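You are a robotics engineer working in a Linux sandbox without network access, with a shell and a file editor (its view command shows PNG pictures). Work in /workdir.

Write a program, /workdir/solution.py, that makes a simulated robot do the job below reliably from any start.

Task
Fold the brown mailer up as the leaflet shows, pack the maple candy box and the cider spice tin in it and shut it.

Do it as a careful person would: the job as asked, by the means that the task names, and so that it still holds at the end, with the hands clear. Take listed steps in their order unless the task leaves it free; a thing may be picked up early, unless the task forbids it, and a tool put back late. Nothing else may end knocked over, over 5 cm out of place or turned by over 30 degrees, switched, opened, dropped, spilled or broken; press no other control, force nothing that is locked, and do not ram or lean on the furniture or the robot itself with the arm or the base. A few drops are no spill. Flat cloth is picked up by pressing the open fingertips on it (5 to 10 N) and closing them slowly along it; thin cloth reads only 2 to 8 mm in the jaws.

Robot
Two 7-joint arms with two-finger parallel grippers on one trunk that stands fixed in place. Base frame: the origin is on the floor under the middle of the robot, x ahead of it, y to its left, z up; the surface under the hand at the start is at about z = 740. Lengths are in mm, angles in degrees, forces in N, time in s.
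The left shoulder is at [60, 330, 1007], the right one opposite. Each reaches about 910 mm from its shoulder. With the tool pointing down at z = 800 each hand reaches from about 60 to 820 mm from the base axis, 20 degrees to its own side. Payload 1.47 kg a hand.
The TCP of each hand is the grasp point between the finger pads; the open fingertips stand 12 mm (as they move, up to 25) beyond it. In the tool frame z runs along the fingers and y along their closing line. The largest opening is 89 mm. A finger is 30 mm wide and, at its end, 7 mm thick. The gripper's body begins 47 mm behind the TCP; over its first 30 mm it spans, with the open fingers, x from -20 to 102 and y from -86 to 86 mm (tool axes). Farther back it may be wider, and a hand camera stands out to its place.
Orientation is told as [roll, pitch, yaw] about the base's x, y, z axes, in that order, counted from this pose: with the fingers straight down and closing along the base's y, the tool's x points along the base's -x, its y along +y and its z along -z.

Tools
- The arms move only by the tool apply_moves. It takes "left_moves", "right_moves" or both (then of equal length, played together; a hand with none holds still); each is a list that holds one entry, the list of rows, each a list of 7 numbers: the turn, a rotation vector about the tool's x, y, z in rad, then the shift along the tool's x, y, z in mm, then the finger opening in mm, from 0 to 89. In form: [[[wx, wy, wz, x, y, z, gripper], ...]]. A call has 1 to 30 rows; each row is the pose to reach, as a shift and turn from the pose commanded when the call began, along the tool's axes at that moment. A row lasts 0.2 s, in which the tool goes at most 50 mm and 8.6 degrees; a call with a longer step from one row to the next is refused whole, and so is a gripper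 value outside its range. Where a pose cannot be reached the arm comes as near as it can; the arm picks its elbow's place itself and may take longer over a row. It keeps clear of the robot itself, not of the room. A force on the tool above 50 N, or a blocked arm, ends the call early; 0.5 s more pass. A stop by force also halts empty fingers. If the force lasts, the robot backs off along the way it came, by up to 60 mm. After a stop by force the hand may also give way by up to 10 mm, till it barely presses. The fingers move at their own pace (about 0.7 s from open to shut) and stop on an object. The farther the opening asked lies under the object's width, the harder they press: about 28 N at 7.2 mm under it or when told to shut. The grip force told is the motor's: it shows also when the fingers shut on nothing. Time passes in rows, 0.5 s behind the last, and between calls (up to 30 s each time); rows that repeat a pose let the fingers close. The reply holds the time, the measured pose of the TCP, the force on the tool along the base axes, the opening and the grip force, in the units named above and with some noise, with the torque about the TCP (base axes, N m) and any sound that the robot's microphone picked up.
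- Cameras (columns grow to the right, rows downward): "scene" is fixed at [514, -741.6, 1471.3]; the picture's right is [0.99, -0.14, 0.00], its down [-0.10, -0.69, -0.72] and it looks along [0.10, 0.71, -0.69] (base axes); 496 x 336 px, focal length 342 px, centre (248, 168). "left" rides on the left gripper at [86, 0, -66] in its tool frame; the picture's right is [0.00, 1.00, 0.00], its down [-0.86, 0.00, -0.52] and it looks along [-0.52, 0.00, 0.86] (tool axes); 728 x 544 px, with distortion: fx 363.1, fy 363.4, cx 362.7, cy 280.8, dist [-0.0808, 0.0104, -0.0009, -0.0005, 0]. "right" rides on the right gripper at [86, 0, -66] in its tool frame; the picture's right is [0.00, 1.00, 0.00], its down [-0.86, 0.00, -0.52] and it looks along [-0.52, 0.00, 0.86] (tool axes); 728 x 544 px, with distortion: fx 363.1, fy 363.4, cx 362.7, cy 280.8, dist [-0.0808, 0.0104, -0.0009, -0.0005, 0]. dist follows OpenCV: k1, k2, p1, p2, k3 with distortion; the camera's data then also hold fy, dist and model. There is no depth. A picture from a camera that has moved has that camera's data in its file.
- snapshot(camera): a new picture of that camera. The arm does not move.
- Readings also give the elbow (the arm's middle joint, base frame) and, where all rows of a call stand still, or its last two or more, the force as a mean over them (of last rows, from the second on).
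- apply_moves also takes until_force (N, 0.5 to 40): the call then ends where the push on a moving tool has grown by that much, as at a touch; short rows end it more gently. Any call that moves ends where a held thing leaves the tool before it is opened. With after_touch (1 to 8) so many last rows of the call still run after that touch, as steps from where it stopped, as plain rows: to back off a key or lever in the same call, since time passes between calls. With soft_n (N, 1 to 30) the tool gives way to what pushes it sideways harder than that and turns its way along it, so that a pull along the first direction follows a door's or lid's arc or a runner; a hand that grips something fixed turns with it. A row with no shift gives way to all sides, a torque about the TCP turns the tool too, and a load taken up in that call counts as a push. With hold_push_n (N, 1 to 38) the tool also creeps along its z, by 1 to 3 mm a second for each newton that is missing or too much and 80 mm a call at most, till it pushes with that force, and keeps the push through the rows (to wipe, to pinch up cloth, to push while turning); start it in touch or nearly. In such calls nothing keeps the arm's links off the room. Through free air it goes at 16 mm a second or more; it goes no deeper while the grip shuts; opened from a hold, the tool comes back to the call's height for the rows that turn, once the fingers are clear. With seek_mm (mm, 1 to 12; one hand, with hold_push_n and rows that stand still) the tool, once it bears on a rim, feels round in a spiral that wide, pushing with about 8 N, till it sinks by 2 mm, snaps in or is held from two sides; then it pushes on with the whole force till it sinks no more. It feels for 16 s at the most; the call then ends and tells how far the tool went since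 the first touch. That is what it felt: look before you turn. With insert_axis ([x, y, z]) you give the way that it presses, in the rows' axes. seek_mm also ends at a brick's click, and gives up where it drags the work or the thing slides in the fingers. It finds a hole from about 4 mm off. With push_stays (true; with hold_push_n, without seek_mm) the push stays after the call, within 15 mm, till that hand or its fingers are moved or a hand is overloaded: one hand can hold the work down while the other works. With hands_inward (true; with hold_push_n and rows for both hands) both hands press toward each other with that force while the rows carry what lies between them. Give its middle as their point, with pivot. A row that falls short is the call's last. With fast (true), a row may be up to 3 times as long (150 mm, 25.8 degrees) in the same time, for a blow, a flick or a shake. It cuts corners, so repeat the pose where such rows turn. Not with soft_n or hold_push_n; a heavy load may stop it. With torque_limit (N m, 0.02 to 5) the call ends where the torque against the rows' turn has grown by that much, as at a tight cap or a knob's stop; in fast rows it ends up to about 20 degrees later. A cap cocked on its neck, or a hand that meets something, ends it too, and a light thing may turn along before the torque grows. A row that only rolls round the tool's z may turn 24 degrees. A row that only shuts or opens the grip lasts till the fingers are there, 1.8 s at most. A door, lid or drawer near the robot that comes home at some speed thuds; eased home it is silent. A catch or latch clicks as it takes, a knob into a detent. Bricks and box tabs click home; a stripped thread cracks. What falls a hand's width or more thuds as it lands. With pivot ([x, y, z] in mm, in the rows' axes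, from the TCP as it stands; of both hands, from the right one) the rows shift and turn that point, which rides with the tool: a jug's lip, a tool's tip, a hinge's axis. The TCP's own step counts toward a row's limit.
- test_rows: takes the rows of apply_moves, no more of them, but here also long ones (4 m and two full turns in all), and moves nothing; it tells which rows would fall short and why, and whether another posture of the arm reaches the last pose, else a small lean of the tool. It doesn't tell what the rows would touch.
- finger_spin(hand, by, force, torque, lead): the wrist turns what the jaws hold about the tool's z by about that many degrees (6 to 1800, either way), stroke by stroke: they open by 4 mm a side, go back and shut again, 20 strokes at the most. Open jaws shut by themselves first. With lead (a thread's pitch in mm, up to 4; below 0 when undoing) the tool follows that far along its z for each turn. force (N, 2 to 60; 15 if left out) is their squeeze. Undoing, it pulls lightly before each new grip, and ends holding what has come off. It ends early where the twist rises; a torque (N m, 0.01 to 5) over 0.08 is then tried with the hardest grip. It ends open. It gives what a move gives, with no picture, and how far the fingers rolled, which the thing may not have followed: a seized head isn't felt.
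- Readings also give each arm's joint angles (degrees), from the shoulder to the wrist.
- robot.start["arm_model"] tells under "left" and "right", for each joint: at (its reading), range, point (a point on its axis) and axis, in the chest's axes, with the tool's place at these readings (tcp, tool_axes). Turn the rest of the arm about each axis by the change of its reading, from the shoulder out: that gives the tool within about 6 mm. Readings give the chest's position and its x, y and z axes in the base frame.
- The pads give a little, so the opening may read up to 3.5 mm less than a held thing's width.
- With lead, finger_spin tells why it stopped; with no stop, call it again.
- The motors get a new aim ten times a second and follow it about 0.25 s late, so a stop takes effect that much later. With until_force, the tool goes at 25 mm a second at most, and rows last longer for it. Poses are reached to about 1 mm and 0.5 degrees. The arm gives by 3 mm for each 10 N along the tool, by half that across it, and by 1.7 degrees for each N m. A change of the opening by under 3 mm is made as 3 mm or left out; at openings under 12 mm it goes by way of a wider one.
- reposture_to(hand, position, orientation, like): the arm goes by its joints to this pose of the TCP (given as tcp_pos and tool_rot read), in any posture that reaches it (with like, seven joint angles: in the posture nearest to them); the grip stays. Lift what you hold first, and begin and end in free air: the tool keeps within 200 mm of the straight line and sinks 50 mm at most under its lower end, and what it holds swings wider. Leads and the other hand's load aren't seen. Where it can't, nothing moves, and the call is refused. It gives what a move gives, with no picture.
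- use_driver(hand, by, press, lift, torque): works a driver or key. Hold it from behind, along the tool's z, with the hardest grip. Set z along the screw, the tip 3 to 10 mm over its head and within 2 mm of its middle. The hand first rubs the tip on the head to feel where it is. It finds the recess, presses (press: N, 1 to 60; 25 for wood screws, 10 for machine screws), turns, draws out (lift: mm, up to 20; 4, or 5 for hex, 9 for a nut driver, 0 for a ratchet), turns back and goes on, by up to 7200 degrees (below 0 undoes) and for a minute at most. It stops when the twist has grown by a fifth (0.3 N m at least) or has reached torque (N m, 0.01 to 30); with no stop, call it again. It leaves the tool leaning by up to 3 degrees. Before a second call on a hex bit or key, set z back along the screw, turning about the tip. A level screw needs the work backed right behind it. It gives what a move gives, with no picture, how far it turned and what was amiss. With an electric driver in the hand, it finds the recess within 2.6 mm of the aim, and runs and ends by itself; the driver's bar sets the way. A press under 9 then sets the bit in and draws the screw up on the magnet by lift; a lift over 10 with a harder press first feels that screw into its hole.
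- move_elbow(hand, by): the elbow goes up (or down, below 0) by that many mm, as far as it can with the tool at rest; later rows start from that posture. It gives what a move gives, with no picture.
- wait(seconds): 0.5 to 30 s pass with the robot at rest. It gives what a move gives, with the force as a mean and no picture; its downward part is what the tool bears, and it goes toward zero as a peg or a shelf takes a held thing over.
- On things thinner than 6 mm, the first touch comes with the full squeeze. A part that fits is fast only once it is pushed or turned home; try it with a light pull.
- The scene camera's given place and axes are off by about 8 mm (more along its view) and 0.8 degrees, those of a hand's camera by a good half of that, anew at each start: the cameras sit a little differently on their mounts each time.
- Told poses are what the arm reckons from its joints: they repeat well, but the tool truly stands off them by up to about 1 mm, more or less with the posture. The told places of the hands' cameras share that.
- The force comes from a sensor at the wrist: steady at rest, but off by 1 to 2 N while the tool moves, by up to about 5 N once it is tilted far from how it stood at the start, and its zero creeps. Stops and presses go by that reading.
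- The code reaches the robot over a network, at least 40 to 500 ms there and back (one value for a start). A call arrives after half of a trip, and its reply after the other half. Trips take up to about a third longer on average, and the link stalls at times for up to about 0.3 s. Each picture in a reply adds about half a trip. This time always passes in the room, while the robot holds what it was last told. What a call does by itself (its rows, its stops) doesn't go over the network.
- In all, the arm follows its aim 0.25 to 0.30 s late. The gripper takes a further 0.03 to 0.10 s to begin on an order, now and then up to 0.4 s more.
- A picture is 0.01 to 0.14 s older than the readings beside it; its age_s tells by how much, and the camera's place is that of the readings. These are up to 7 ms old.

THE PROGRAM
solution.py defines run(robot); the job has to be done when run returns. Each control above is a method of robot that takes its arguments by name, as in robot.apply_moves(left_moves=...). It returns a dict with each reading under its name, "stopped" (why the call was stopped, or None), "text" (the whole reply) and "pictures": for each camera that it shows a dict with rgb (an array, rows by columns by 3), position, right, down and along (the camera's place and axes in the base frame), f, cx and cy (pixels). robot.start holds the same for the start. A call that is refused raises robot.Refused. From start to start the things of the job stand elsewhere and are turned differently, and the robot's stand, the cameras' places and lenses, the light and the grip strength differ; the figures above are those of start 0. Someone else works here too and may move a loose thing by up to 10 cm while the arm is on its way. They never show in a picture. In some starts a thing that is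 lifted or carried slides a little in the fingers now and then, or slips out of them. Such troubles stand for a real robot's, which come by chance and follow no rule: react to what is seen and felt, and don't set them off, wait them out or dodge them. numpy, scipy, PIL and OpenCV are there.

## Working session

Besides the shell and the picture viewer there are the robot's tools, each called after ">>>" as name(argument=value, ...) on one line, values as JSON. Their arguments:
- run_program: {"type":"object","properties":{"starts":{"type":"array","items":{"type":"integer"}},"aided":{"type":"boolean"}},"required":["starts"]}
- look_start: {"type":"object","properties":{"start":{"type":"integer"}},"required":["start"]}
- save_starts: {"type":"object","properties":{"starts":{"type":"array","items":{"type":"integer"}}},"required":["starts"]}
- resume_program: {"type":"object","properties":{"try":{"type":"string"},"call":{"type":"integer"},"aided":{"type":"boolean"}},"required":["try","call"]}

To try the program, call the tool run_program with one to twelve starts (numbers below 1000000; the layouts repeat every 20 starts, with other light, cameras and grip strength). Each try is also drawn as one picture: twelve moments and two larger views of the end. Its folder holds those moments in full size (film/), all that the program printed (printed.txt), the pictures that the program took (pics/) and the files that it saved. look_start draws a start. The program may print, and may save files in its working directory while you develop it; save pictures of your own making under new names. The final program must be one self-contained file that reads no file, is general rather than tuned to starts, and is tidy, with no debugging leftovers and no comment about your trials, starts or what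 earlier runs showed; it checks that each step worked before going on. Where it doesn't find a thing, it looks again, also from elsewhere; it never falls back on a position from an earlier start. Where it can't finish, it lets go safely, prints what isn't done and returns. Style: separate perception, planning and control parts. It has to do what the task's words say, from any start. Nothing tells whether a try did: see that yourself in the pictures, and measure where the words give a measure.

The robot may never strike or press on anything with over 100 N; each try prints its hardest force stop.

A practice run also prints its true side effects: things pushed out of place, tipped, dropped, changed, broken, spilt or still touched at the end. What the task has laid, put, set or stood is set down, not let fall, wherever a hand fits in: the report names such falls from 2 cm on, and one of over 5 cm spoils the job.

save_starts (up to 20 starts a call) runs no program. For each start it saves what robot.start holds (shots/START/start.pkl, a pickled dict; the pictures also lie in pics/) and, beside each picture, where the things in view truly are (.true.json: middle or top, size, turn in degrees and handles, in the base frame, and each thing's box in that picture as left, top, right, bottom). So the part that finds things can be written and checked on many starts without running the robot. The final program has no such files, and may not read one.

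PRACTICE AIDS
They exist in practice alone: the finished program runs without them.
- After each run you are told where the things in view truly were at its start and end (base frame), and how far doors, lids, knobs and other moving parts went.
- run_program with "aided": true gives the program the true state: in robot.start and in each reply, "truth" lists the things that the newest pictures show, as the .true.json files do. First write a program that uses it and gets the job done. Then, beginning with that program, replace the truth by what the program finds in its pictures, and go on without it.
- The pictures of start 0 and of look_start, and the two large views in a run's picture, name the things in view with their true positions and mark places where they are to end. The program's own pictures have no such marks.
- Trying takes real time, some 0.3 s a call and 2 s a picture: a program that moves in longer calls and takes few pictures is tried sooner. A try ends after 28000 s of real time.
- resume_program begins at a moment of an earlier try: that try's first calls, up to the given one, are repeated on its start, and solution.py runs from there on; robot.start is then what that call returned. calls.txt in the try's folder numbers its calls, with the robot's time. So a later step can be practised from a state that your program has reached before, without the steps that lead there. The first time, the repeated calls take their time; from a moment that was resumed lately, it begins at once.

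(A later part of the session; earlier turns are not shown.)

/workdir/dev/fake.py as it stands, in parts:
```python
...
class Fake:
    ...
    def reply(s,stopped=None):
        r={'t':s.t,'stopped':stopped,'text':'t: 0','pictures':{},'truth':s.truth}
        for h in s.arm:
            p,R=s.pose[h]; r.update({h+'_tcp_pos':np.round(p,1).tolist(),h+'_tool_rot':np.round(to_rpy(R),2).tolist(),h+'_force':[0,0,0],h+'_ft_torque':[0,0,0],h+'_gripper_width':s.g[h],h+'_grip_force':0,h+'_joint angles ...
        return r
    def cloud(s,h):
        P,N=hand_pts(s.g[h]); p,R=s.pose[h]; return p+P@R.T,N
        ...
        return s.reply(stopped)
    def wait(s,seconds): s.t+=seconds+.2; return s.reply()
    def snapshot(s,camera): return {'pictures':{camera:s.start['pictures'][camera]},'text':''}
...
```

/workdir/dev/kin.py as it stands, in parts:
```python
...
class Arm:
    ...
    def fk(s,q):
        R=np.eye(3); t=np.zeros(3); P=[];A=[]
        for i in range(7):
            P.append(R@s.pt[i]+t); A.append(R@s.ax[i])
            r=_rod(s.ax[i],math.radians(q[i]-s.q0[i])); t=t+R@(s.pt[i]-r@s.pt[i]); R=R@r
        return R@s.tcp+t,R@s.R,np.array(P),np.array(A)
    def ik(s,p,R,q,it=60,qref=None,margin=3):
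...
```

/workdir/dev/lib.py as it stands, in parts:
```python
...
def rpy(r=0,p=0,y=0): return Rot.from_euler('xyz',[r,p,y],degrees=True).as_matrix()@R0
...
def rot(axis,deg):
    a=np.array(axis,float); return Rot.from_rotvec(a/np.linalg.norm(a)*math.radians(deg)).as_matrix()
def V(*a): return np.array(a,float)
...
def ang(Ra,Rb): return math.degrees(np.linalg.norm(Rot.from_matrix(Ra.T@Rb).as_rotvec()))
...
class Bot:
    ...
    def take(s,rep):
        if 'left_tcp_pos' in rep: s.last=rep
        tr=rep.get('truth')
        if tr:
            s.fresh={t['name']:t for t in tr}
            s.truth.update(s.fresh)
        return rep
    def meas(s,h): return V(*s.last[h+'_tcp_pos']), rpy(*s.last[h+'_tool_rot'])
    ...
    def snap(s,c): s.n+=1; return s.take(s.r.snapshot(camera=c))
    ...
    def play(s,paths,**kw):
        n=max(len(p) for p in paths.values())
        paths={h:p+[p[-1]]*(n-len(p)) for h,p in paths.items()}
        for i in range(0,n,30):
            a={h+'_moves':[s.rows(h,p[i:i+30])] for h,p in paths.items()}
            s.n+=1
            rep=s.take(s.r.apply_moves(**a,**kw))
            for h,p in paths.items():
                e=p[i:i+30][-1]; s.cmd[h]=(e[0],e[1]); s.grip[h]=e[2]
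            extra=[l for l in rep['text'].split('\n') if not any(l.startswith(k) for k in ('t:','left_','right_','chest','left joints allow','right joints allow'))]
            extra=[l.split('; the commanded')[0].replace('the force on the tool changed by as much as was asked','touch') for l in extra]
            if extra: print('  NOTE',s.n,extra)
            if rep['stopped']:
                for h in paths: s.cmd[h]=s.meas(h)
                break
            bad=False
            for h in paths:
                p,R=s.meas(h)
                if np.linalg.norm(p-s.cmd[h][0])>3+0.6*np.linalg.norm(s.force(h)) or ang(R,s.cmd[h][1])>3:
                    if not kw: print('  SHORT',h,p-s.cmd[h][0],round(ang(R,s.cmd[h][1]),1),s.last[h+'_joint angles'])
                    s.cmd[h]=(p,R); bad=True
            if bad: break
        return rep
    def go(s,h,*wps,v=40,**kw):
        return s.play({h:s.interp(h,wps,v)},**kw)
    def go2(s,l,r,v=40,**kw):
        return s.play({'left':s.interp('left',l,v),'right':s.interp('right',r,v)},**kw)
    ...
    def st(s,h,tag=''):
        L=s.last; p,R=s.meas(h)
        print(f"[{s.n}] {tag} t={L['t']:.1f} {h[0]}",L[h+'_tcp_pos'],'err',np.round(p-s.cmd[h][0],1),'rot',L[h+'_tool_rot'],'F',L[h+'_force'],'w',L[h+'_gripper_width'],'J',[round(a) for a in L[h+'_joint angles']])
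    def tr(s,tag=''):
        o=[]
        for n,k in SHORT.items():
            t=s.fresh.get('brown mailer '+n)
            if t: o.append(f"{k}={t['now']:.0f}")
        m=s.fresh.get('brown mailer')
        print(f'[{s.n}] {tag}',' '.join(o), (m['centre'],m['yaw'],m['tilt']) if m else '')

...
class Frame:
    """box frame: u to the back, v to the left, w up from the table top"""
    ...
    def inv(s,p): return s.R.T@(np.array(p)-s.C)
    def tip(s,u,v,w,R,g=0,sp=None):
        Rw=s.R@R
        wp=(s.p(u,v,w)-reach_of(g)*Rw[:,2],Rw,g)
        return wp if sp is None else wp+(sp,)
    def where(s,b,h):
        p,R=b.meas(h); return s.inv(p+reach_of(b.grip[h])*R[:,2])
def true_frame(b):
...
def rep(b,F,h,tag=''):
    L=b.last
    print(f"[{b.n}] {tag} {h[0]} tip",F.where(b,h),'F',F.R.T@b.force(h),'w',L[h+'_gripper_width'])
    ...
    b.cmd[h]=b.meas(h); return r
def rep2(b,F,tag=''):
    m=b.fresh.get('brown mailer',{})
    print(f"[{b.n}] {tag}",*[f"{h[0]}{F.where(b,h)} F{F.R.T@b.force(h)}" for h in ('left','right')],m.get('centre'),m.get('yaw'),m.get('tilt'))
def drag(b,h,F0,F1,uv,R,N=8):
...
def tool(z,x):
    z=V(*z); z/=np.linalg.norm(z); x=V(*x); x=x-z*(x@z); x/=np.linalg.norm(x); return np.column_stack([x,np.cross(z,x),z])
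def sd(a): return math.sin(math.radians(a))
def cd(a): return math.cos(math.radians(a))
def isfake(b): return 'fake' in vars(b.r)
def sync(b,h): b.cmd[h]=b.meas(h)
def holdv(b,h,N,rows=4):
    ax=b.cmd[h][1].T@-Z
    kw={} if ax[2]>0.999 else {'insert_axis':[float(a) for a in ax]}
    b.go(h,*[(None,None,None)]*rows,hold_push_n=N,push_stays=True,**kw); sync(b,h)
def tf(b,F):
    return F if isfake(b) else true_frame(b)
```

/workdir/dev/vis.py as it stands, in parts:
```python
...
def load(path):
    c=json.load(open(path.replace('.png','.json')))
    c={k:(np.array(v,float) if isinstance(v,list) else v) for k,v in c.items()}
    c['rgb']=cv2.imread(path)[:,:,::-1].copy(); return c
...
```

View /workdir/pics/a.png

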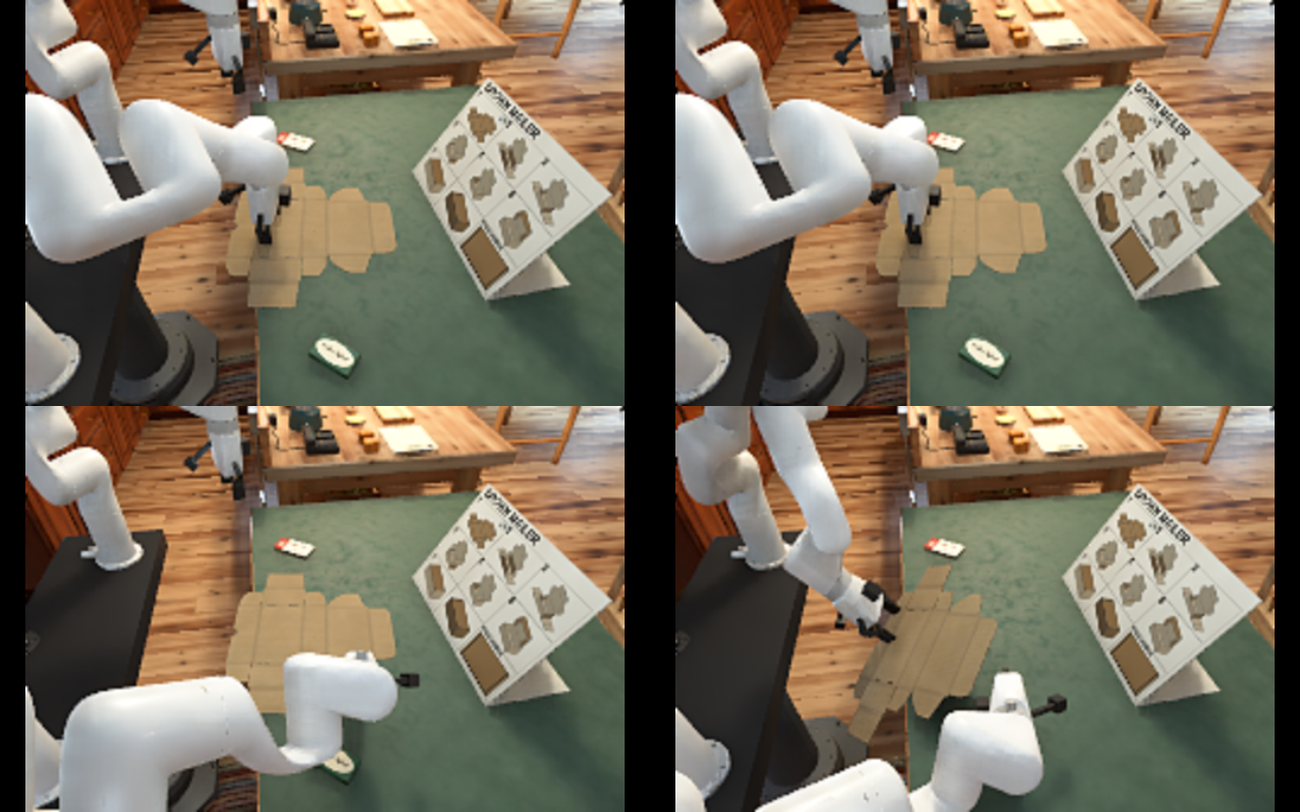

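```bash
cd /workdir; cat > solution.py <<'E'
import sys
sys.path.insert(0,'/workdir/dev')
from stages import *
def run(robot):
    b=Bot(robot)
    def dump():
        for n,t in b.fresh.items():
            if n in('brown mailer','brown mailer front wall','brown mailer back wall','brown mailer left outer wall','brown mailer right outer wall'): print(n,t.get('centre'),t.get('pivot'),t.get('yaw'))
    dump(); true_frame(b); b.st('right'); b.st('left')
    b.snap('scene'); dump(); true_frame(b)
E
```

```text
(no output)
```

>>> resume_program(try="015_start0", call=4, aided=true)

```text
start 0: the program ran to its end; ended at 8 s after 1 calls; force stops 0; side effects: none; picture: runs/016_start0/film.png
truly, at the start (base frame, mm): brown mailer middle [600.0, -109.0, 741.0], turned -91.0 degrees; maple candy box middle [568.0, 284.0, 748.0], turned -34.0 degrees; brown mailer inside top [604.0, -109.0, 743.0], turned -91.0 degrees; cider spice tin middle [582.0, -384.0, 748.0], turned -41.0 degrees; brown mailer right front ear middle [516.0, -226.0, 741.0], turned to -0.0 degrees (shut 90.0, open 0.0); brown mailer right inner wall middle [597.0, -302.0, 741.0], turned to 0.0 degrees (shut 90.0, open 0.0); brown mailer right wall top middle [597.0, -270.0, 741.0], turned to 0.0 degrees (shut 90.0, open 0.0); brown mailer right outer wall middle [598.0, -237.0, 741.0], turned to -0.0 degrees (shut 90.0, open 0.0); brown mailer front wall middle [517.0, -108.0, 741.0], turned to 0.0 degrees (shut 90.0, open 0.0); brown mailer right back ear middle [680.0, -229.0, 741.0], turned to 0.0 degrees (shut 90.0, open 0.0); brown mailer back wall middle [684.0, -111.0, 741.0], turned to -0.0 degrees (shut 90.0, open 0.0); brown mailer left front ear middle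 [520.0, 11.0, 741.0], turned to -0.0 degrees (shut 90.0, open 0.0); brown mailer right lid wing middle [764.0, -221.0, 741.0], turned to 0.0 degrees (shut 90.0, open 0.0); brown mailer left inner wall middle [604.0, 84.0, 741.0], turned to 0.0 degrees (shut 90.0, open 0.0); brown mailer left wall top middle [603.0, 52.0, 741.0], turned to 0.0 degrees (shut 90.0, open 0.0); brown mailer left outer wall middle [603.0, 19.0, 741.0], turned to -0.0 degrees (shut 90.0, open 0.0)
truly, at the end (base frame, mm): brown mailer middle [504.0, -45.0, 742.0], turned -98.0 degrees; maple candy box middle [568.0, 284.0, 748.0], turned -34.0 degrees; brown mailer inside top [508.0, -45.0, 743.0], turned -98.0 degrees; cider spice tin middle [582.0, -384.0, 748.0], turned -41.0 degrees; brown mailer front wall middle [421.0, -33.0, 742.0], turned to 0.1 degrees (shut 90.0, open 0.0); brown mailer back wall middle [587.0, -57.0, 742.0], turned to 0.0 degrees (shut 90.0, open 0.0); brown mailer right outer wall middle [486.0, -171.0, 742.0], turned to 0.0 degrees (shut 90.0, open 0.0); brown mailer right front ear middle [406.0, -150.0, 742.0], turned to 0.1 degrees (shut 90.0, open 0.0); brown mailer left outer wall middle [522.0, 82.0, 742.0], turned to 0.0 degrees (shut 90.0, open 0.0); brown mailer left front ear middle [439.0, 84.0, 742.0], turned to 0.1 degrees (shut 90.0, open 0.0); brown mailer right back ear middle [568.0, -174.0, 742.0], turned to 0.1 degrees (shut 90.0, open 0.0); brown mailer right wall top middle [481.0, -204.0, 742.0], turned to -0.0 degrees (shut 90.0, open 0.0); brown mailer left back ear middle [602.0, 61.0, 742.0], turned to 0.1 degrees (shut 90.0, open 0.0); brown mailer left wall top middle [527.0, 115.0, 742.0], turned to 0.0 degrees (shut 90.0,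 open 0.0); brown mailer right inner wall middle [476.0, -236.0, 742.0], turned to -0.0 degrees (shut 90.0, open 0.0); brown mailer lid middle [668.0, -68.0, 742.0], turned to -0.0 degrees (shut 90.0, open 0.0)
truly, parts that move: brown mailer right front ear turns from 90 (shut) to 0 (open) degrees: -0 at the start, -0 to 0.1 on the way, 0.1 at the end; brown mailer right inner wall turns from 90 (shut) to 0 (open) degrees: 0 at the start, 0 to 0 on the way, -0 at the end; brown mailer right wall top turns from 90 (shut) to 0 (open) degrees: 0 at the start, 0 to 0 on the way, -0 at the end; brown mailer right outer wall turns from 90 (shut) to 0 (open) degrees: -0 at the start, -0 to -0 on the way, 0 at the end; brown mailer front wall turns from 90 (shut) to 0 (open) degrees: 0 at the start, 0 to 0.1 on the way, 0.1 at the end; brown mailer right back ear turns from 90 (shut) to 0 (open) degrees: 0 at the start, 0 to 0.1 on the way, 0.1 at the end; brown mailer back wall turns from 90 (shut) to 0 (open) degrees: -0 at the start, -0 to -0 on the way, 0 at the end; brown mailer left front ear turns from 90 (shut) to 0 (open) degrees: -0 at the start, -0 to 0.1 on the way, 0.1 at the end
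brown mailer [504.0, -45.0, 742.0] None -98.0
brown mailer front wall [421.0, -33.0, 742.0] [450.0, -37.0, 742.0] None
brown mailer back wall [587.0, -57.0, 742.0] [557.0, -52.0, 741.0] None
brown mailer right outer wall [486.0, -171.0, 742.0] [490.0, -142.0, 742.0] None
brown mailer left outer wall [522.0, 82.0, 742.0] [518.0, 53.0, 742.0] None
frame [503.8 -44.6] -8.1
[0]  t=7.7 r [477.7, -50.0, 789.4] err [0. 0. 0.] rot [-0.1, 0.1, -15.3] F [0.3, -0.1, 0.3] w 88.8 J [159, -39, -121, 118, -45, 50, -100]
[0]  t=7.7 l [419.1, 300.4, 950.1] err [0. 0. 0.] rot [0.1, 0.2, 20.0] F [-0.1, -0.1, -0.4] w 88.8 J [31, -22, -24, 140, -10, 61, -147]
brown mailer [504.0, -45.0, 742.0] None -98.0
brown mailer front wall [421.0, -33.0, 742.0] [450.0, -37.0, 742.0] None
brown mailer back wall [587.0, -57.0, 742.0] [557.0, -52.0, 741.0] None
brown mailer right outer wall [486.0, -171.0, 742.0] [490.0, -142.0, 742.0] None
brown mailer left outer wall [522.0, 82.0, 742.0] [518.0, 53.0, 742.0] None
frame [503.8 -44.6] -8.1
```

```bash
cd /workdir
python3 - <<'E'
import sys,pickle
sys.path.insert(0,'dev')
from lib import *
from kin import Arm
d=pickle.load(open('shots/0/start.pkl','rb'))
for h in ('left','right'):
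    a=Arm(d,h); print(h,a.lim.tolist()); print(a.pt.round(0).tolist()); print(a.ax.round(2).tolist())
def sols(h,p,R,n=40):
    a=Arm(d,h); rng=np.random.default_rng(0); out=[]
    for k in range(n):
        q=a.q0+rng.normal(0,50,7); q=np.clip(q,a.lim[:,0]+5,a.lim[:,1]-5)
        q,ep,er=a.ik(p,R,q,it=80)
        if ep<1 and er<.5:
            m=np.minimum(q-a.lim[:,0],a.lim[:,1]-q).min(); out.append((round(m),q.round().astype(int).tolist(),a.fk(q)[2][3].round().astype(int).tolist()))
    return sorted(out,reverse=True)[:4]
for e in (440,390):
    F=Frame(e+28,-20,0)
    for yaw in (0,180):
        p,R,g=F.tip(-105,0,0,rot(Y,-50)@rpy(0,0,yaw),89); print(e,yaw,'lift',sols('left',p,R))
E
```

```text
left [[-175.0, 175.0], [-116.0, 118.0], [-175.0, 175.0], [-3.0, 181.0], [-175.0, 175.0], [-95.0, 178.0], [-175.0, 175.0]]
[[60.0, 330.0, 1007.0], [60.0, 330.0, 1007.0], [16.0, 377.0, 1293.0], [56.0, 344.0, 1304.0], [326.0, 122.0, 1320.0], [326.0, 122.0, 1320.0], [385.0, 73.0, 1224.0]]
[[0.0, 0.0, -1.0], [0.73, 0.69, 0.0], [0.15, -0.16, -0.98], [0.64, 0.77, -0.03], [-0.76, 0.63, 0.18], [0.64, 0.77, -0.0], [-0.0, 0.0, 1.0]]
right [[-175.0, 175.0], [-116.0, 118.0], [-175.0, 175.0], [-3.0, 181.0], [-175.0, 175.0], [-95.0, 178.0], [-175.0, 175.0]]
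[[60.0, -330.0, 1007.0], [60.0, -330.0, 1007.0], [34.0, -471.0, 1263.0], [84.0, -459.0, 1274.0], [404.0, -324.0, 1222.0], [404.0, -324.0, 1222.0], [470.0, -287.0, 1125.0]]
[[0.0, 0.0, 1.0], [-0.98, 0.18, 0.0], [-0.09, -0.48, 0.87], [-0.29, 0.85, 0.44], [0.82, 0.46, -0.34], [-0.48, 0.87, 0.0], [-0.0, 0.0, -1.0]]
440 0 lift [(44, [116, 37, -54, 137, -84, 18, -25], [7, 130, 1221]), (44, [92, 26, -28, 137, -93, 34, -24], [79, 159, 1250]), (44, [88, 25, -23, 137, -94, 36, -24], [88, 163, 1252]), (44, [67, 23, -2, 137, -97, 44, -25], [126, 180, 1256])]
440 180 lift [(58, [117, 55, -37, 123, 117, -23, -26], [-34, 80, 1139]), (55, [112, 52, -31, 126, 106, -28, -17], [-10, 80, 1153]), (42, [-39, -71, 124, 139, 68, 4, 37], [-134, 116, 1077]), (41, [-37, -75, 122, 138, 76, 9, 32], [-147, 122, 1056])]
390 0 lift [(40, [119, 31, -47, 141, -80, 27, -26], [6, 154, 1241]), (40, [117, 30, -46, 141, -81, 28, -25], [12, 156, 1244]), (40, [97, 23, -24, 141, -87, 38, -24], [63, 169, 1257]), (40, [89, 22, -16, 141, -89, 41, -24], [78, 173, 1260])]
390 180 lift [(56, [117, 51, -29, 125, 116, -31, -21], [-36, 91, 1157]), (55, [116, 50, -28, 126, 114, -32, -20], [-31, 91, 1159]), (37, [-39, -78, 104, 124, -125, -27, -138], [-132, 108, 1053]), (34, [72, 46, 17, 128, 88, -61, -9], [122, 91, 1173])]
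```

```bash
cd /workdir; cat >> dev/lib.py <<'E'
def sols(h,p,R,n=30,start=0):
    from kin import Arm
    d=pickle.load(open(f'/workdir/shots/{start}/start.pkl','rb'))
    a=Arm(d,h); rng=np.random.default_rng(0); out=[]
    for k in range(n):
        q=a.q0+rng.normal(0,50,7); q=np.clip(q,a.lim[:,0]+5,a.lim[:,1]-5)
        q,ep,er=a.ik(p,R,q,it=80)
        if ep<1 and er<.5:
            m=np.minimum(q-a.lim[:,0],a.lim[:,1]-q).min(); e=a.fk(q)[2][3]
            out.append((round(e[2]),round(m),q.round().astype(int).tolist()))
    return sorted(out,reverse=True)[:3]
E
python3 - <<'E'
import sys,pickle
sys.path.insert(0,'dev')
from lib import *
for e in (440,390):
    F=Frame(e+28,-20,0)
    for th,u,w in ((14,235,66),(35,209,108),(90,54,190),(100,-11,170),(137,-84,129)):
        R=tool((0,1,0),(cd(th),0,sd(th)))
        print(e,th,sols('right',F.p(u,-75,w),R))
E
```

```text
440 14 [(1050, 46, [-2, 72, 1, 64, 88, 90, -60]), (1045, 7, [168, -73, -161, 64, 73, 81, -58]), (1044, 45, [10, 73, -21, 64, 107, 101, -58])]
440 35 [(1108, 58, [-4, 60, 4, 78, 87, 89, -83]), (1095, 54, [16, 64, -27, 79, 109, 105, -81]), (1095, 14, [161, -64, -153, 79, 70, 76, -81])]
440 90 [(1246, 3, [171, -27, -172, 122, 87, 88, -148]), (1245, 27, [-13, 27, 13, 122, 85, 86, -148]), (1224, 28, [39, 36, -46, 123, 103, 111, -147])]
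440 100 [(1260, 9, [-15, 22, 14, 135, 86, 86, -166]), (1260, 3, [170, -22, -172, 135, 87, 88, -166]), (1238, 10, [45, 32, -50, 135, 100, 112, -165])]
440 137 [(1037, 39, [125, -77, -131, 125, -133, -44, -26]), (1018, 3, [95, -84, -111, 153, 16, 26, -172]), (1018, 3, [95, -84, -111, 153, 16, 26, -172])]
390 14 [(1098, 56, [-4, 62, 4, 82, 86, 89, -68]), (1096, 3, [172, -63, -170, 82, 82, 85, -67]), (1091, 10, [165, -64, -160, 82, 75, 79, -66])]
390 35 [(1145, 66, [-6, 52, 6, 93, 85, 87, -90]), (1140, 10, [165, -54, -162, 93, 78, 81, -89]), (1131, 18, [157, -56, -151, 94, 71, 74, -88])]
390 90 [(1264, 3, [171, -20, -172, 132, 87, 88, -152]), (1263, 23, [-17, 21, 16, 132, 86, 86, -152]), (1244, 24, [46, 30, -51, 133, 100, 111, -151])]
390 100 [(1275, 6, [-18, 16, 16, 144, 86, 87, -169]), (1275, 3, [170, -16, -172, 144, 87, 89, -170]), (1273, 6, [153, -17, -155, 144, 85, 84, -169])]
390 137 [(1064, 36, [125, -71, -139, 138, -123, -46, -43]), (1022, 36, [116, -80, -131, 135, -139, -38, -28]), (1018, 3, [87, -84, -114, 162, 12, 24, -172])]
```

```bash
cd /workdir
cat > dev/model.py <<'E'
from lib import *
import cv2
def _m(P,s): return [(u,v*s) for u,v in P]
PAN={'FL':(None,None,None,[(-54,-98),(54,-98),(54,98),(-54,98)]),
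 'FW':('FL',(-54,0),(0,1),[(-54,-95),(-113,-95),(-113,95),(-54,95)]),
 'BW':('FL',(54,0),(0,-1),[(54,-95),(113,-95),(113,95),(54,95)]),
 'LID':('BW',(113,0),(0,-1),[(113,-87.5),(217,-87.5),(217,87.5),(113,87.5)]),
 'TF':('LID',(217,0),(0,-1),[(217,-82.5),(252,-82.5),(264,-76),(270,-63),(270,63),(264,76),(252,82.5),(217,82.5)])}
for c,s in (('L',1),('R',-1)):
    ear=[(57,95),(57,145),(95,145),(110,119),(111,95)]
    PAN[c+'FE']=('FW',(0,95*s),(s,0),_m([(-u,v) for u,v in ear],s))
    PAN[c+'BE']=('BW',(0,95*s),(s,0),_m(ear,s))
    PAN[c+'O']=('FL',(0,98*s),(s,0),_m([(-55.5,98),(55.5,98),(55.5,157),(-55.5,157)],s))
    PAN[c+'T']=(c+'O',(0,157*s),(s,0),_m([(-53,157),(53,157),(53,164),(-53,164)],s))
    PAN[c+'I']=(c+'T',(0,164*s),(s,0),_m([(-51.5,164),(51.5,164),(48.3,221.5),(-48.3,221.5)],s))
    PAN[c+'W']=('LID',(0,87.5*s),(s,0),_m([(115,87.5),(130,112),(152,131),(197,130),(211,88)],s))
def poses(ang):
    T={}
    for k,(par,h,ax,_) in PAN.items():
        if par is None: T[k]=(np.eye(3),np.zeros(3)); continue
        r=rot((*ax,0),ang.get(k,0)); hp=V(*h,1.5); R,t=T[par]
        T[k]=(R@r,t+R@(hp-r@hp))
    return T
def polys(ang):
    T=poses(ang); return {k:np.array([(u,v,1.5) for u,v in PAN[k][3]])@T[k][0].T+T[k][1] for k in PAN}
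def dist(P,ang):
    """P in box frame -> {panel:(distance, index)}"""
    T=poses(ang); out={}
    for k in PAN:
        Q=(P-T[k][1])@T[k][0]; poly=np.array(PAN[k][3],float)
        e=np.roll(poly,-1,0)-poly; sg=np.sign((poly[:,0]*np.roll(poly[:,1],-1)-poly[:,1]*np.roll(poly[:,0],-1)).sum())
        n=np.stack([e[:,1],-e[:,0]],1)*sg; n/=np.linalg.norm(n,axis=1)[:,None]
        d2=np.maximum(0,(Q[:,:2]@n.T-(poly*n).sum(1)).max(1)); d=np.hypot(d2,Q[:,2]-1.5)-1.5
        out[k]=(d.min(),d.argmin())
    return out
def draw(ang,clouds,views=((0,2),(1,2),(1,0)),sc=1.1,size=420):
    ims=[]
    for a,b in views:
        im=np.full((size,size,3),255,np.uint8); c=V(20,0,100)
        px=lambda P:np.stack([size/2+(P[:,a]-c[a])*sc*(-1 if a==1 else 1),size/2-(P[:,b]-c[b])*sc],1).round().astype(np.int32)
        for P,col in zip(clouds,((255,150,150),(150,200,150))):
            for x,y in px(P): cv2.circle(im,(int(x),int(y)),1,col,-1)
        for k,P in polys(ang).items(): cv2.polylines(im,[px(P)],True,(0,60,160),1)
        ims.append(im)
    return np.hstack(ims)
E
python3 - <<'E'
import re
s=open('/workdir/dev/fake.py').read()
s=s.replace("from kin import Arm","from kin import Arm\nimport model,cv2")
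s=s.replace("    def wait(s,seconds)","""    def check(s,F,ang,tag='',lim=6,pic=False):
        o=[];C=[]
        for h in s.arm:
            P,N=s.cloud(h); P=(P-F.C)@F.R; C.append(P)
            for k,(d,i) in model.dist(P,ang).items():
                if d<lim: o.append(f'{h[0]}.{N[i]}/{k}:{d:.0f}')
        print('      chk',tag,*o)
        if pic:
            s.ims=getattr(s,'ims',[])+[model.draw(ang,C)]; cv2.imwrite('/workdir/pics/a.png',np.vstack(s.ims))
    def reposture_to(s,hand,position,orientation,like=None):
        a=s.arm[hand]; p=V(*position); R=rpy(*orientation); q0=s.q[hand]
        q,ep,er=a.ik(p,R,like if like is not None else q0,it=100); s.q[hand]=q; s.pose[hand]=(p,R); s.n+=1; s.t+=3
        if s.verbose: print(f'    #{s.n} repost {hand} {q.round().astype(int).tolist()} err {ep:.0f}')
        return s.reply()
    def wait(s,seconds)""")
open('/workdir/dev/fake.py','w').write(s)
E
cat >> dev/lib.py <<'E'
def chk(b,F,ang,tag='',**k):
    if isfake(b): b.r.check(F,ang,tag,**k)
def natural(b,h,p,R,ref=None):
    from kin import Arm
    a=Arm(b.r.start,h); best=None
    az=math.degrees(math.atan2(p[1]-a.pt[0][1],p[0]-a.pt[0][0]))*a.ax[0][2]
    for j5,j6,j7 in ((0,70,-120),(0,70,0),(0,70,120),(80,80,-90),(-80,80,90),(80,80,90),(-80,80,-90)):
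        q0=V(az,10,0,110,j5,j6,j7) if ref is None else V(*ref)
        q,ep,er=a.ik(p,R,q0,it=80,qref=q0)
        if ep<1 and er<.5:
            c=abs(q[2])+0.3*abs(q[4])+0.2*abs(q[6])+2*max(0,25-np.minimum(q-a.lim[:,0],a.lim[:,1]-q).min())
            if best is None or c<best[0]: best=(c,q)
    return best[1]
def repost(b,h,wp,ref=None):
    return b.repost(h,wp[0],wp[1],natural(b,h,wp[0],wp[1],ref))
E
cat > dev/stages.py <<'E'
from lib import *
EDGE=440
def stage_drag(b,F0,F1,N=15):
    h='right' if F0.C[1]<0 else 'left'; s=1 if h=='left' else -1
    R=rpy(0,0,s*max(15,15-s*F0.yaw)); uv=(10,s*30)
    b.go(h,F0.tip(*uv,60,R,89),F0.tip(*uv,12,R,89),v=48)
    b.go(h,F0.tip(*uv,-5,R,89,5),until_force=3)
    w=F0.where(b,h)[2]
    b.go(h,*[(None,None,None)]*4,hold_push_n=N); sync(b,h); rep(b,F0,h,'pressed')
    b.go(h,F1.tip(*uv,F0.where(b,h)[2],R,89,10),(None,None,None),(None,None,None),hold_push_n=N); sync(b,h); rep(b,F1,h,'dragged')
    b.go(h,(b.cmd[h][0]+[0,0,10],None,None,4),(b.cmd[h][0]+[0,0,50],None,None)); sync(b,h)
def aim(yaw,slope,x=(0,0,1)):
    """tool pointing along azimuth yaw (0=+u, 90=+v), slope degrees below level"""
    return tool((cd(yaw)*cd(slope),sd(yaw)*cd(slope),-sd(slope)),x)
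TIP=np.array([(x,y,z) for x in(-15,15) for y,z in((-7,0),(7,0),(-12,-6),(12,-6))],float)
def against(F,c,n,R,sp=None):
    """closed finger whose extreme tip corner along n stands at c (box frame)"""
    Q=TIP@R.T; k=(Q@n).max(); Q=Q[Q@n>k-1.5].mean(0)
    return F.tip(*(V(*c)-Q),R,0,sp)
def back_pusher(F,phi,rho,yaw,slope,v=-62,sp=None):
    n=V(-sd(phi),0,cd(phi)); c=V(54+rho*cd(phi),v,1.5+rho*sd(phi))-1.5*n
    return against(F,c,n,aim(yaw,slope),sp)
RH=rot(Y,-35)@rpy(0,0,0)
def lean_holder(F,u,w,v=25,sp=40): return F.tip(u+15*cd(35),v,w+15*sd(35),RH,89,sp)
def stage_back(b,F):
    ue=F.inv(V(EDGE,F.C[1],740))[0]; print('edge u',ue)
    b.go('right',(b.cmd['right'][0]+[0,0,120],None,0))
    p=back_pusher(F,15,190,90,12,-170)
    repost(b,'right',(p[0]+[-60,-30,150],p[1]))
    b.go2([lean_holder(F,-100,90),lean_holder(F,-100,8)],[(p[0]+[0,0,60],None,0),p])
    dz=(100+ue)*math.tan(math.radians(14))
    b.go('left',lean_holder(F,-100,3,sp=5),lean_holder(F,-98,3-dz,sp=3)); b.tr('seesaw'); b.snap('right')
    b.go('right',back_pusher(F,15,190,90,12,-62,30)); rep2(b,F,'under')
    b.go('left',lean_holder(F,-100,5,sp=5),lean_holder(F,-100,30),lean_holder(F,-4,30),lean_holder(F,-4,6,sp=10),lean_holder(F,-4,2,sp=3)); rep2(b,F,'on floor'); b.tr()
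    holdv(b,'left',25); rep2(b,F,'hold'); b.tr()
    for seg in ([(22,175,92,10),(28,150,96,8),(35,122,102,8)],[(45,95,108,8),(58,76,114,8)],[(72,62,115,10),(88,52,115,14)],[(105,46,115,20),(120,46,112,25)],[(130,46,110,28)],[(138,46,110,30)]):
        b.go('right',*[back_pusher(F,*a,sp=15) for a in seg]); rep2(b,F,seg[-1]); b.tr()
        chk(b,F,dict(BW=seg[-1][0],LID=min(0,100-seg[-1][0])),seg[-1][0])
    b.snap('scene'); b.take(b.r.wait(seconds=6)); b.tr()
    b.go('right',*[back_pusher(F,a,50,115,s) for a,s in ((120,25),(100,20),(80,15),(62,10))],back_pusher(F,62,55,115,10,-170)); b.tr('free'); b.snap('right')
E
cat > solution.py <<'E'
import sys
sys.path.insert(0,'/workdir/dev')
from stages import *
def run(robot):
    b=Bot(robot); F0=true_frame(b)
    F=Frame(EDGE+33,-20,0)
    stage_drag(b,F0,F)
    F=tf(b,F)
    assert abs(F.C[0]-EDGE-33)<10
    stage_back(b,F)
E
python3 dev/fake.py 0
```

```text
frame [ 600. -109.] -1.1
    #1 t=2 n=7 r: J1m13 low12pad1 q[162,-48,-136,99,-41,52,-120] 
    #2 t=4 n=4 r: J1m12 low-1pad1 q[163,-49,-137,98,-42,50,-119] 
    #3 t=5 n=4 r: J1m12 low-1pad1 q[163,-49,-137,98,-42,50,-119] 
[3] pressed r tip [  9.6 -29.7  -0.7] F [0. 0. 0.] w 89.0
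    #4 t=9 n=18 r: J1m7 low-1pad1 q[168,-39,-133,117,-44,43,-102] 
[4] dragged r tip [ 10.  -30.   -0.7] F [0. 0. 0.] w 89.0
    #5 t=11 n=4 r: J1m7 low2pad1 q[163,-34,-126,118,-37,47,-106] gap61knuckle-1/wrist
edge u -33.0
    #6 t=12 n=3 r: J1m15 low80pad1 q[153,-22,-113,112,-23,61,-115] gap56knuckle-1/wrist
    #7 repost right [-12, 45, -4, 83, 74, 96, -130] err 0
    #8 t=18 n=9 l: J4m37 low999 q[41,16,10,139,-89,29,-48] r: J2m42 low1box q[-10,76,-2,52,76,91,-129] 
    #9 t=20 n=7 l: J4m42 low999 q[41,20,10,137,-94,29,-43] 
[9] seesaw FW=0 BW=-0 LFE=-0 RFE=-0 RBE=0 LO=-0 LT=0 LI=0 RO=-0 RT=0 RI=0 RW=0 ([600.0, -109.0, 741.0], -91.0, 0)
    #10 t=22 n=4 r: J2m43 low1box q[-1,73,1,58,79,82,-130] 
[11] under l[-86.1  25.4  -4.8] F[0. 0. 0.] r[249.9 -59.3  33.3] F[0. 0. 0.] [600.0, -109.0, 741.0] -91.0 0
    #11 t=25 n=13 l: J4m41 low2pad-1 q[35,25,5,126,-90,24,-56] 
[12] on floor l[ 7.9 25.5 10.8] F[0. 0. 0.] r[249.9 -59.3  33.3] F[0. 0. 0.] [600.0, -109.0, 741.0] -91.0 0
[12]  FW=0 BW=-0 LFE=-0 RFE=-0 RBE=0 LO=-0 LT=0 LI=0 RO=-0 RT=0 RI=0 RW=0 ([600.0, -109.0, 741.0], -91.0, 0)
    #12 t=26 n=4 l: J4m55 low2pad-1 q[35,25,5,126,-90,24,-56] 
[13] hold l[ 7.9 25.5 10.8] F[0. 0. 0.] r[249.9 -59.3  33.3] F[0. 0. 0.] [600.0, -109.0, 741.0] -91.0 0
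[13]  FW=0 BW=-0 LFE=-0 RFE=-0 RBE=0 LO=-0 LT=0 LI=0 RO=-0 RT=0 RI=0 RW=0 ([600.0, -109.0, 741.0], -91.0, 0)
    #13 t=29 n=7 r: J7m38 low7box q[-2,66,2,70,74,92,-137] 
[14] (35, 122, 102, 8) l[ 7.9 25.5 10.8] F[0. 0. 0.] r[165.7 -55.7  54.5] F[0. 0. 0.] [600.0, -109.0, 741.0] -91.0 0
[14]  FW=0 BW=-0 LFE=-0 RFE=-0 RBE=0 LO=-0 LT=0 LI=0 RO=-0 RT=0 RI=0 RW=0 ([600.0, -109.0, 741.0], -91.0, 0)
      chk 35 l.pad-1/FL:-1 l.cam/FW:4 r.pad-1/LID:3 r.knuckle-1/RW:-1
    #14 t=30 n=5 r: J7m35 low9box q[-1,65,1,71,66,100,-140] 
[15] (58, 76, 114, 8) l[ 7.9 25.5 10.8] F[0. 0. 0.] r[104.9 -53.7  49.4] F[0. 0. 0.] [600.0, -109.0, 741.0] -91.0 0
[15]  FW=0 BW=-0 LFE=-0 RFE=-0 RBE=0 LO=-0 LT=0 LI=0 RO=-0 RT=0 RI=0 RW=0 ([600.0, -109.0, 741.0], -91.0, 0)
      chk 58 l.pad-1/FL:-1 l.cam/FW:4 r.pad-1/LID:2 r.knuckle-1/RW:1
    #15 t=32 n=4 r: J7m29 low7box q[2,57,-1,85,64,94,-146] gap55pad-1/pad-1
[16] (88, 52, 115, 14) l[ 7.9 25.5 10.8] F[0. 0. 0.] r[ 67.2 -55.   37.3] F[0. 0. 0.] [600.0, -109.0, 741.0] -91.0 0
[16]  FW=0 BW=-0 LFE=-0 RFE=-0 RBE=0 LO=-0 LT=0 LI=0 RO=-0 RT=0 RI=0 RW=0 ([600.0, -109.0, 741.0], -91.0, 0)
      chk 88 l.pad-1/FL:-1 l.cam/FW:4 r.bar-1/BW:1 r.knuckle-1/RBE:-1
    #16 t=33 n=4 r: J7m29 low20box q[8,40,-4,103,64,81,-146] gap35knuckle-1/pad-1
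[17] (120, 46, 112, 25) l[ 7.9 25.5 10.8] F[0. 0. 0.] r[ 37.7 -50.1  54.3] F[0. 0. 0.] [600.0, -109.0, 741.0] -91.0 0
[17]  FW=0 BW=-0 LFE=-0 RFE=-0 RBE=0 LO=-0 LT=0 LI=0 RO=-0 RT=0 RI=0 RW=0 ([600.0, -109.0, 741.0], -91.0, 0)
      chk 120 l.pad-1/FL:-1 l.cam/FW:4 r.pad-1/BW:0 r.bar-1/LID:3 r.knuckle-1/RW:-0
    #17 t=34 n=1 r: J7m29 low36pad-1 q[10,37,-5,108,65,77,-146] gap27knuckle-1/pad-1
[18] (130, 46, 110, 28) l[ 7.9 25.5 10.8] F[0. 0. 0.] r[ 31.2 -49.7  49.5] F[0. 0. 0.] [600.0, -109.0, 741.0] -91.0 0
[18]  FW=0 BW=-0 LFE=-0 RFE=-0 RBE=0 LO=-0 LT=0 LI=0 RO=-0 RT=0 RI=0 RW=0 ([600.0, -109.0, 741.0], -91.0, 0)
      chk 130 l.pad-1/FL:-1 l.cam/FW:4 l.box/LID:3 r.pad-1/BW:0 r.bar-1/LID:5 r.knuckle-1/RW:-1
    #18 t=35 n=1 r: J7m29 low32pad-1 q[11,36,-5,110,64,75,-146] gap21knuckle-1/pad-1
[19] (138, 46, 110, 30) l[ 7.9 25.5 10.8] F[0. 0. 0.] r[ 26.4 -49.3  44.8] F[0. 0. 0.] [600.0, -109.0, 741.0] -91.0 0
[19]  FW=0 BW=-0 LFE=-0 RFE=-0 RBE=0 LO=-0 LT=0 LI=0 RO=-0 RT=0 RI=0 RW=0 ([600.0, -109.0, 741.0], -91.0, 0)
      chk 138 l.pad-1/FL:-1 l.cam/FW:4 l.pad-1/BW:3 l.box/LID:1 l.box/TF:5 r.pad-1/BW:-0 r.knuckle-1/RW:0
[20]  FW=0 BW=-0 LFE=-0 RFE=-0 RBE=0 LO=-0 LT=0 LI=0 RO=-0 RT=0 RI=0 RW=0 ([600.0, -109.0, 741.0], -91.0, 0)
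    #19 t=44 n=7 r: J7m29 low-8box q[-8,66,-4,70,59,107,-145] gap34knuckle-1/pad-1
[21] free FW=0 BW=-0 LFE=-0 RFE=-0 RBE=0 LO=-0 LT=0 LI=0 RO=-0 RT=0 RI=0 RW=0 ([600.0, -109.0, 741.0], -91.0, 0)
```

```bash
cd /workdir; python3 - <<'E'
s=open('dev/stages.py').read()
s=s.replace("""    b.go(h,F0.tip(*uv,60,R,89),F0.tip(*uv,12,R,89),v=48)""","""    o='left' if h=='right' else 'right'
    repost(b,o,(V(420,-s*260,950),rpy(0,0,-s*15))); repost(b,h,F0.tip(*uv,170,R,89))
    b.go(h,F0.tip(*uv,12,R,89),v=48)""")
s=s.replace("back_pusher(F,15,190,90,12,","back_pusher(F,15,190,90,15,")
s=s.replace("""([(22,175,92,10),(28,150,96,8),(35,122,102,8)],[(45,95,108,8),(58,76,114,8)],[(72,62,115,10),(88,52,115,14)],[(105,46,115,20),(120,46,112,25)],[(130,46,110,28)],[(138,46,110,30)])""",
"""([(22,175,92,12),(29,150,96,10),(37,122,104,10)],[(47,97,112,10),(60,78,118,11)],[(74,63,120,13),(88,52,120,17)],[(105,46,118,22),(120,46,114,27)],[(130,46,112,30)],[(138,46,110,32)])""")
s=s.replace("v=-62,sp=None","v=-70,sp=None").replace("90,15,-62,30","90,15,-66,30")
s=s.replace("""[back_pusher(F,a,50,115,s) for a,s in ((120,25),(100,20),(80,15),(62,10))],back_pusher(F,62,55,115,10,-170))""","""[back_pusher(F,a,r,118,s) for a,r,s in ((120,48,27),(100,50,22),(80,54,19),(60,64,17))],back_pusher(F,55,75,118,17,-170))""")
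open('dev/stages.py','w').write(s)
s=open('dev/lib.py').read()
s=s.replace("    def tr(s,tag=''):\n","    def tr(s,tag=''):\n        if isfake(s): return\n").replace("def rep2(b,F,tag=''):\n","def rep2(b,F,tag=''):\n    if isfake(b): return\n")
open('dev/lib.py','w').write(s)
E
python3 dev/fake.py 0 | cut -c1-150
```

```text
frame [ 600. -109.] -1.1
    #1 repost left [16, -19, -4, 139, -2, 60, -153] err 0
    #2 repost right [16, 24, 3, 93, -2, 63, -144] err 0
    #3 t=8 n=4 r: J7m31 low12pad-1 q[17,37,3,101,-3,42,-143] 
    #4 t=9 n=4 r: J7m32 low-1pad-1 q[17,38,3,101,-3,41,-143] 
    #5 t=10 n=4 r: J7m32 low-1pad-1 q[17,38,3,101,-3,41,-143] 
[5] pressed r tip [ 10.  -30.   -0.7] F [0. 0. 0.] w 89.0
    #6 t=15 n=18 r: J7m33 low-1pad-1 q[29,27,5,120,-4,33,-129] 
[6] dragged r tip [ 10.  -30.   -0.7] F [0. 0. 0.] w 89.0
    #7 t=16 n=4 r: J7m46 low2pad-1 q[28,21,6,120,-3,40,-129] 
edge u -33.0
    #8 t=18 n=3 r: J7m44 low80pad-1 q[27,10,6,113,-1,57,-131] 
    #9 repost right [-11, 44, -5, 83, 72, 94, -130] err 0
    #10 t=23 n=10 l: J7m27 low185pad-1 q[11,21,42,139,-94,39,-48] r: J2m44 low7box q[-9,74,-2,54,74,89,-129] 
    #11 t=26 n=7 l: J4m42 low999 q[12,26,40,138,-98,41,-44] 
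    #12 t=27 n=4 r: J7m45 low7box q[-1,71,1,60,78,80,-130] 
    #13 t=30 n=13 l: J4m41 low2pad-1 q[7,30,36,127,-97,37,-58] 
    #14 t=32 n=4 l: J4m54 low2pad-1 q[7,30,36,127,-97,37,-58] 
    #15 t=34 n=8 r: J7m39 low12box q[-2,65,1,69,71,93,-136] 
      chk 37 l.pad-1/FL:-1 l.cam/FW:4 r.pad-1/LID:3 r.knuckle-1/RW:-1
    #16 t=36 n=4 r: J7m36 low18box q[0,66,0,67,62,102,-139] 
      chk 60 l.pad-1/FL:-1 l.cam/FW:4 r.pad-1/LID:2 r.knuckle-1/RW:3
    #17 t=38 n=4 r: J7m31 low15box q[3,58,-2,80,59,96,-144] gap60pad-1/pad-1
      chk 88 l.pad-1/FL:-1 l.cam/FW:4 r.bar-1/BW:1 r.knuckle-1/RBE:5
    #18 t=39 n=4 r: J7m30 low26box q[9,40,-5,102,61,82,-145] gap36knuckle-1/pad-1
      chk 120 l.pad-1/FL:-1 l.cam/FW:4 r.pad-1/BW:0 r.bar-1/LID:3 r.knuckle-1/RW:1
    #19 t=40 n=1 r: J7m30 low36pad-1 q[10,37,-6,107,62,77,-145] gap29knuckle-1/pad-1
      chk 130 l.pad-1/FL:-1 l.cam/FW:4 l.box/LID:3 r.pad-1/BW:0 r.bar-1/LID:4 r.knuckle-1/RW:1
    #20 t=41 n=1 r: J7m30 low32pad-1 q[12,35,-6,111,63,74,-145] gap24knuckle-1/pad-1
      chk 138 l.pad-1/FL:-1 l.cam/FW:4 l.pad-1/BW:3 l.box/LID:0 l.box/TF:5 r.pad-1/BW:-0 r.bar-1/LID:6 r.knuckle-1/RW:0
    #21 t=50 n=8 r: J7m30 low18box q[-6,65,-5,65,56,106,-142] gap29knuckle-1/pad-1
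```

>>> run_program(starts=[0], aided=true)

```text
start 0: the program crashed; ended at 15 s after 7 calls; force stops 0; side effects: none; picture: runs/017_start0/film.png
truly, at the start (base frame, mm): brown mailer middle [600.0, -109.0, 741.0], turned -91.0 degrees; maple candy box middle [568.0, 284.0, 748.0], turned -34.0 degrees; brown mailer inside top [604.0, -109.0, 743.0], turned -91.0 degrees; cider spice tin middle [582.0, -384.0, 748.0], turned -41.0 degrees; brown mailer right front ear middle [516.0, -226.0, 741.0], turned to -0.0 degrees (shut 90.0, open 0.0); brown mailer right inner wall middle [597.0, -302.0, 741.0], turned to 0.0 degrees (shut 90.0, open 0.0); brown mailer right wall top middle [597.0, -270.0, 741.0], turned to 0.0 degrees (shut 90.0, open 0.0); brown mailer right outer wall middle [598.0, -237.0, 741.0], turned to -0.0 degrees (shut 90.0, open 0.0); brown mailer front wall middle [517.0, -108.0, 741.0], turned to 0.0 degrees (shut 90.0, open 0.0); brown mailer right back ear middle [680.0, -229.0, 741.0], turned to 0.0 degrees (shut 90.0, open 0.0); brown mailer back wall middle [684.0, -111.0, 741.0], turned to -0.0 degrees (shut 90.0, open 0.0); brown mailer left front ear middle [520.0, 11.0, 741.0], turned to -0.0 degrees (shut 90.0, open 0.0); brown mailer right lid wing middle [764.0, -221.0, 741.0], turned to 0.0 degrees (shut 90.0, open 0.0); brown mailer left inner wall middle [604.0, 84.0, 741.0], turned to 0.0 degrees (shut 90.0, open 0.0); brown mailer left wall top middle [603.0, 52.0, 741.0], turned to 0.0 degrees (shut 90.0, open 0.0); brown mailer left outer wall middle [603.0, 19.0, 741.0], turned to -0.0 degrees (shut 90.0, open 0.0)
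truly, at the end (base frame, mm): brown mailer middle [487.0, -26.0, 742.0], turned -95.0 degrees; maple candy box middle [568.0, 284.0, 748.0], turned -34.0 degrees; brown mailer inside top [491.0, -26.0, 743.0], turned -95.0 degrees; cider spice tin middle [582.0, -384.0, 748.0], turned -41.0 degrees; brown mailer front wall middle [404.0, -19.0, 742.0], turned to 0.1 degrees (shut 90.0, open 0.0); brown mailer back wall middle [570.0, -32.0, 741.0], turned to 0.0 degrees (shut 90.0, open 0.0); brown mailer right outer wall middle [476.0, -153.0, 742.0], turned to 0.0 degrees (shut 90.0, open 0.0); brown mailer right front ear middle [395.0, -137.0, 742.0], turned to 0.0 degrees (shut 90.0, open 0.0); brown mailer right back ear middle [559.0, -151.0, 742.0], turned to 0.1 degrees (shut 90.0, open 0.0); brown mailer right wall top middle [474.0, -186.0, 742.0], turned to 0.0 degrees (shut 90.0, open 0.0); brown mailer left outer wall middle [497.0, 102.0, 742.0], turned to 0.1 degrees (shut 90.0, open 0.0); brown mailer left front ear middle [415.0, 99.0, 742.0], turned to 0.0 degrees (shut 90.0, open 0.0); brown mailer left back ear middle [579.0, 86.0, 742.0], turned to 0.0 degrees (shut 90.0, open 0.0); brown mailer right inner wall middle [471.0, -218.0, 742.0], turned to 0.0 degrees (shut 90.0, open 0.0); brown mailer lid middle [652.0, -39.0, 742.0], turned to 0.0 degrees (shut 90.0, open 0.0); brown mailer left wall top middle [500.0, 135.0, 742.0], turned to 0.0 degrees (shut 90.0, open 0.0)
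truly, parts that move: brown mailer right front ear turns from 90 (shut) to 0 (open) degrees: -0 at the start, -0 to -0 on the way, 0 at the end; brown mailer right inner wall turns from 90 (shut) to 0 (open) degrees: 0 at the start, 0 to 0 on the way, 0 at the end; brown mailer right wall top turns from 90 (shut) to 0 (open) degrees: 0 at the start, 0 to 0 on the way, 0 at the end; brown mailer right outer wall turns from 90 (shut) to 0 (open) degrees: -0 at the start, -0 to -0 on the way, 0 at the end; brown mailer front wall turns from 90 (shut) to 0 (open) degrees: 0 at the start, 0 to 0.1 on the way, 0.1 at the end; brown mailer right back ear turns from 90 (shut) to 0 (open) degrees: 0 at the start, 0 to 0.1 on the way, 0.1 at the end; brown mailer back wall turns from 90 (shut) to 0 (open) degrees: -0 at the start, -0 to -0 on the way, 0 at the end; brown mailer left front ear turns from 90 (shut) to 0 (open) degrees: -0 at the start, -0 to -0 on the way, 0 at the end
frame [ 600. -109.] -1.1
  NOTE 4 ['stopped in row 4 (right hand): touch']
[5] pressed r tip [ 12.1 -29.9   3.5] F [-5.8 -2.3 15.9] w 89.2
[6] dragged r tip [ 15.8 -31.7  -0.8] F [ 4.6 -3.  13.7] w 91.2
  NOTE 7 ['stopped in row 4 (right hand): the held thing left the tool']
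frame [487.  -25.8] -4.7
Traceback (most recent call last):
  File "solution.py", line 9, in run
    assert abs(F.C[0]-EDGE-33)<10
           ^^^^^^^^^^^^^^^^^^^^^^
AssertionError
```

```bash
cd /workdir; python3 - <<'E'
s=open('dev/lib.py').read()
s=s.replace("""            if rep['stopped']:
                for h in paths: s.cmd[h]=s.meas(h)
                break""","""            if rep['stopped']:
                for h in paths: s.cmd[h]=s.meas(h)
                if 'left the tool' in rep['stopped'] and not getattr(s,'carrying',0):
                    k=int(rep['text'].split('stopped in row ')[1].split()[0])
                    return s.play({h:p[i+k-1:] for h,p in paths.items()},**kw)
                break""")
open('dev/lib.py','w').write(s)
E
cat > solution.py <<'E'
import sys
sys.path.insert(0,'/workdir/dev')
from stages import *
def drag2(b,F0,F1,g,N,sp,mode,uv=(15,-10)):
    h='right'; R=rpy(0,0,-15)
    b.go(h,F0.tip(*uv,12,R,g),(None,None,None),v=48)
    b.go(h,F0.tip(*uv,-5,R,g,5),until_force=3)
    w=F0.where(b,h)[2]
    if mode=='pos':
        b.go(h,F0.tip(*uv,w-N*0.3,R,g,3)); rep(b,F0,h,'pressed')
        b.go(h,F1.tip(*uv,w-N*0.3,R,g,sp)); rep(b,F1,h,'dragged')
    else:
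        b.go(h,*[(None,None,None)]*4,hold_push_n=N); sync(b,h); rep(b,F0,h,'pressed')
        b.go(h,F1.tip(*uv,F0.where(b,h)[2],R,g,sp),(None,None,None),hold_push_n=N); sync(b,h); rep(b,F1,h,'dragged')
    b.go(h,(b.cmd[h][0]+[0,0,10],None,None,4),(b.cmd[h][0]+[0,0,20],None,None)); sync(b,h)
    F=true_frame(b); print('   ',g,N,sp,mode,'err',(F.C-F1.C)[:2],round(F.yaw-F1.yaw,1)); return F
def run(robot):
    b=Bot(robot); F=true_frame(b)
    A_=Frame(570,-60,-15); B_=Frame(485,-20,0)
    F=drag2(b,F,A_,70,8,10,'pos')
    F=drag2(b,F,B_,70,8,10,'pos')
    F=drag2(b,F,A_,70,8,25,'pos')
    F=drag2(b,F,B_,89,6,10,'pos')
    F=drag2(b,F,A_,70,8,10,'hold')
    F=drag2(b,F,Frame(473,-20,0),70,16,10,'pos')
E
```

```text
(no output)
```

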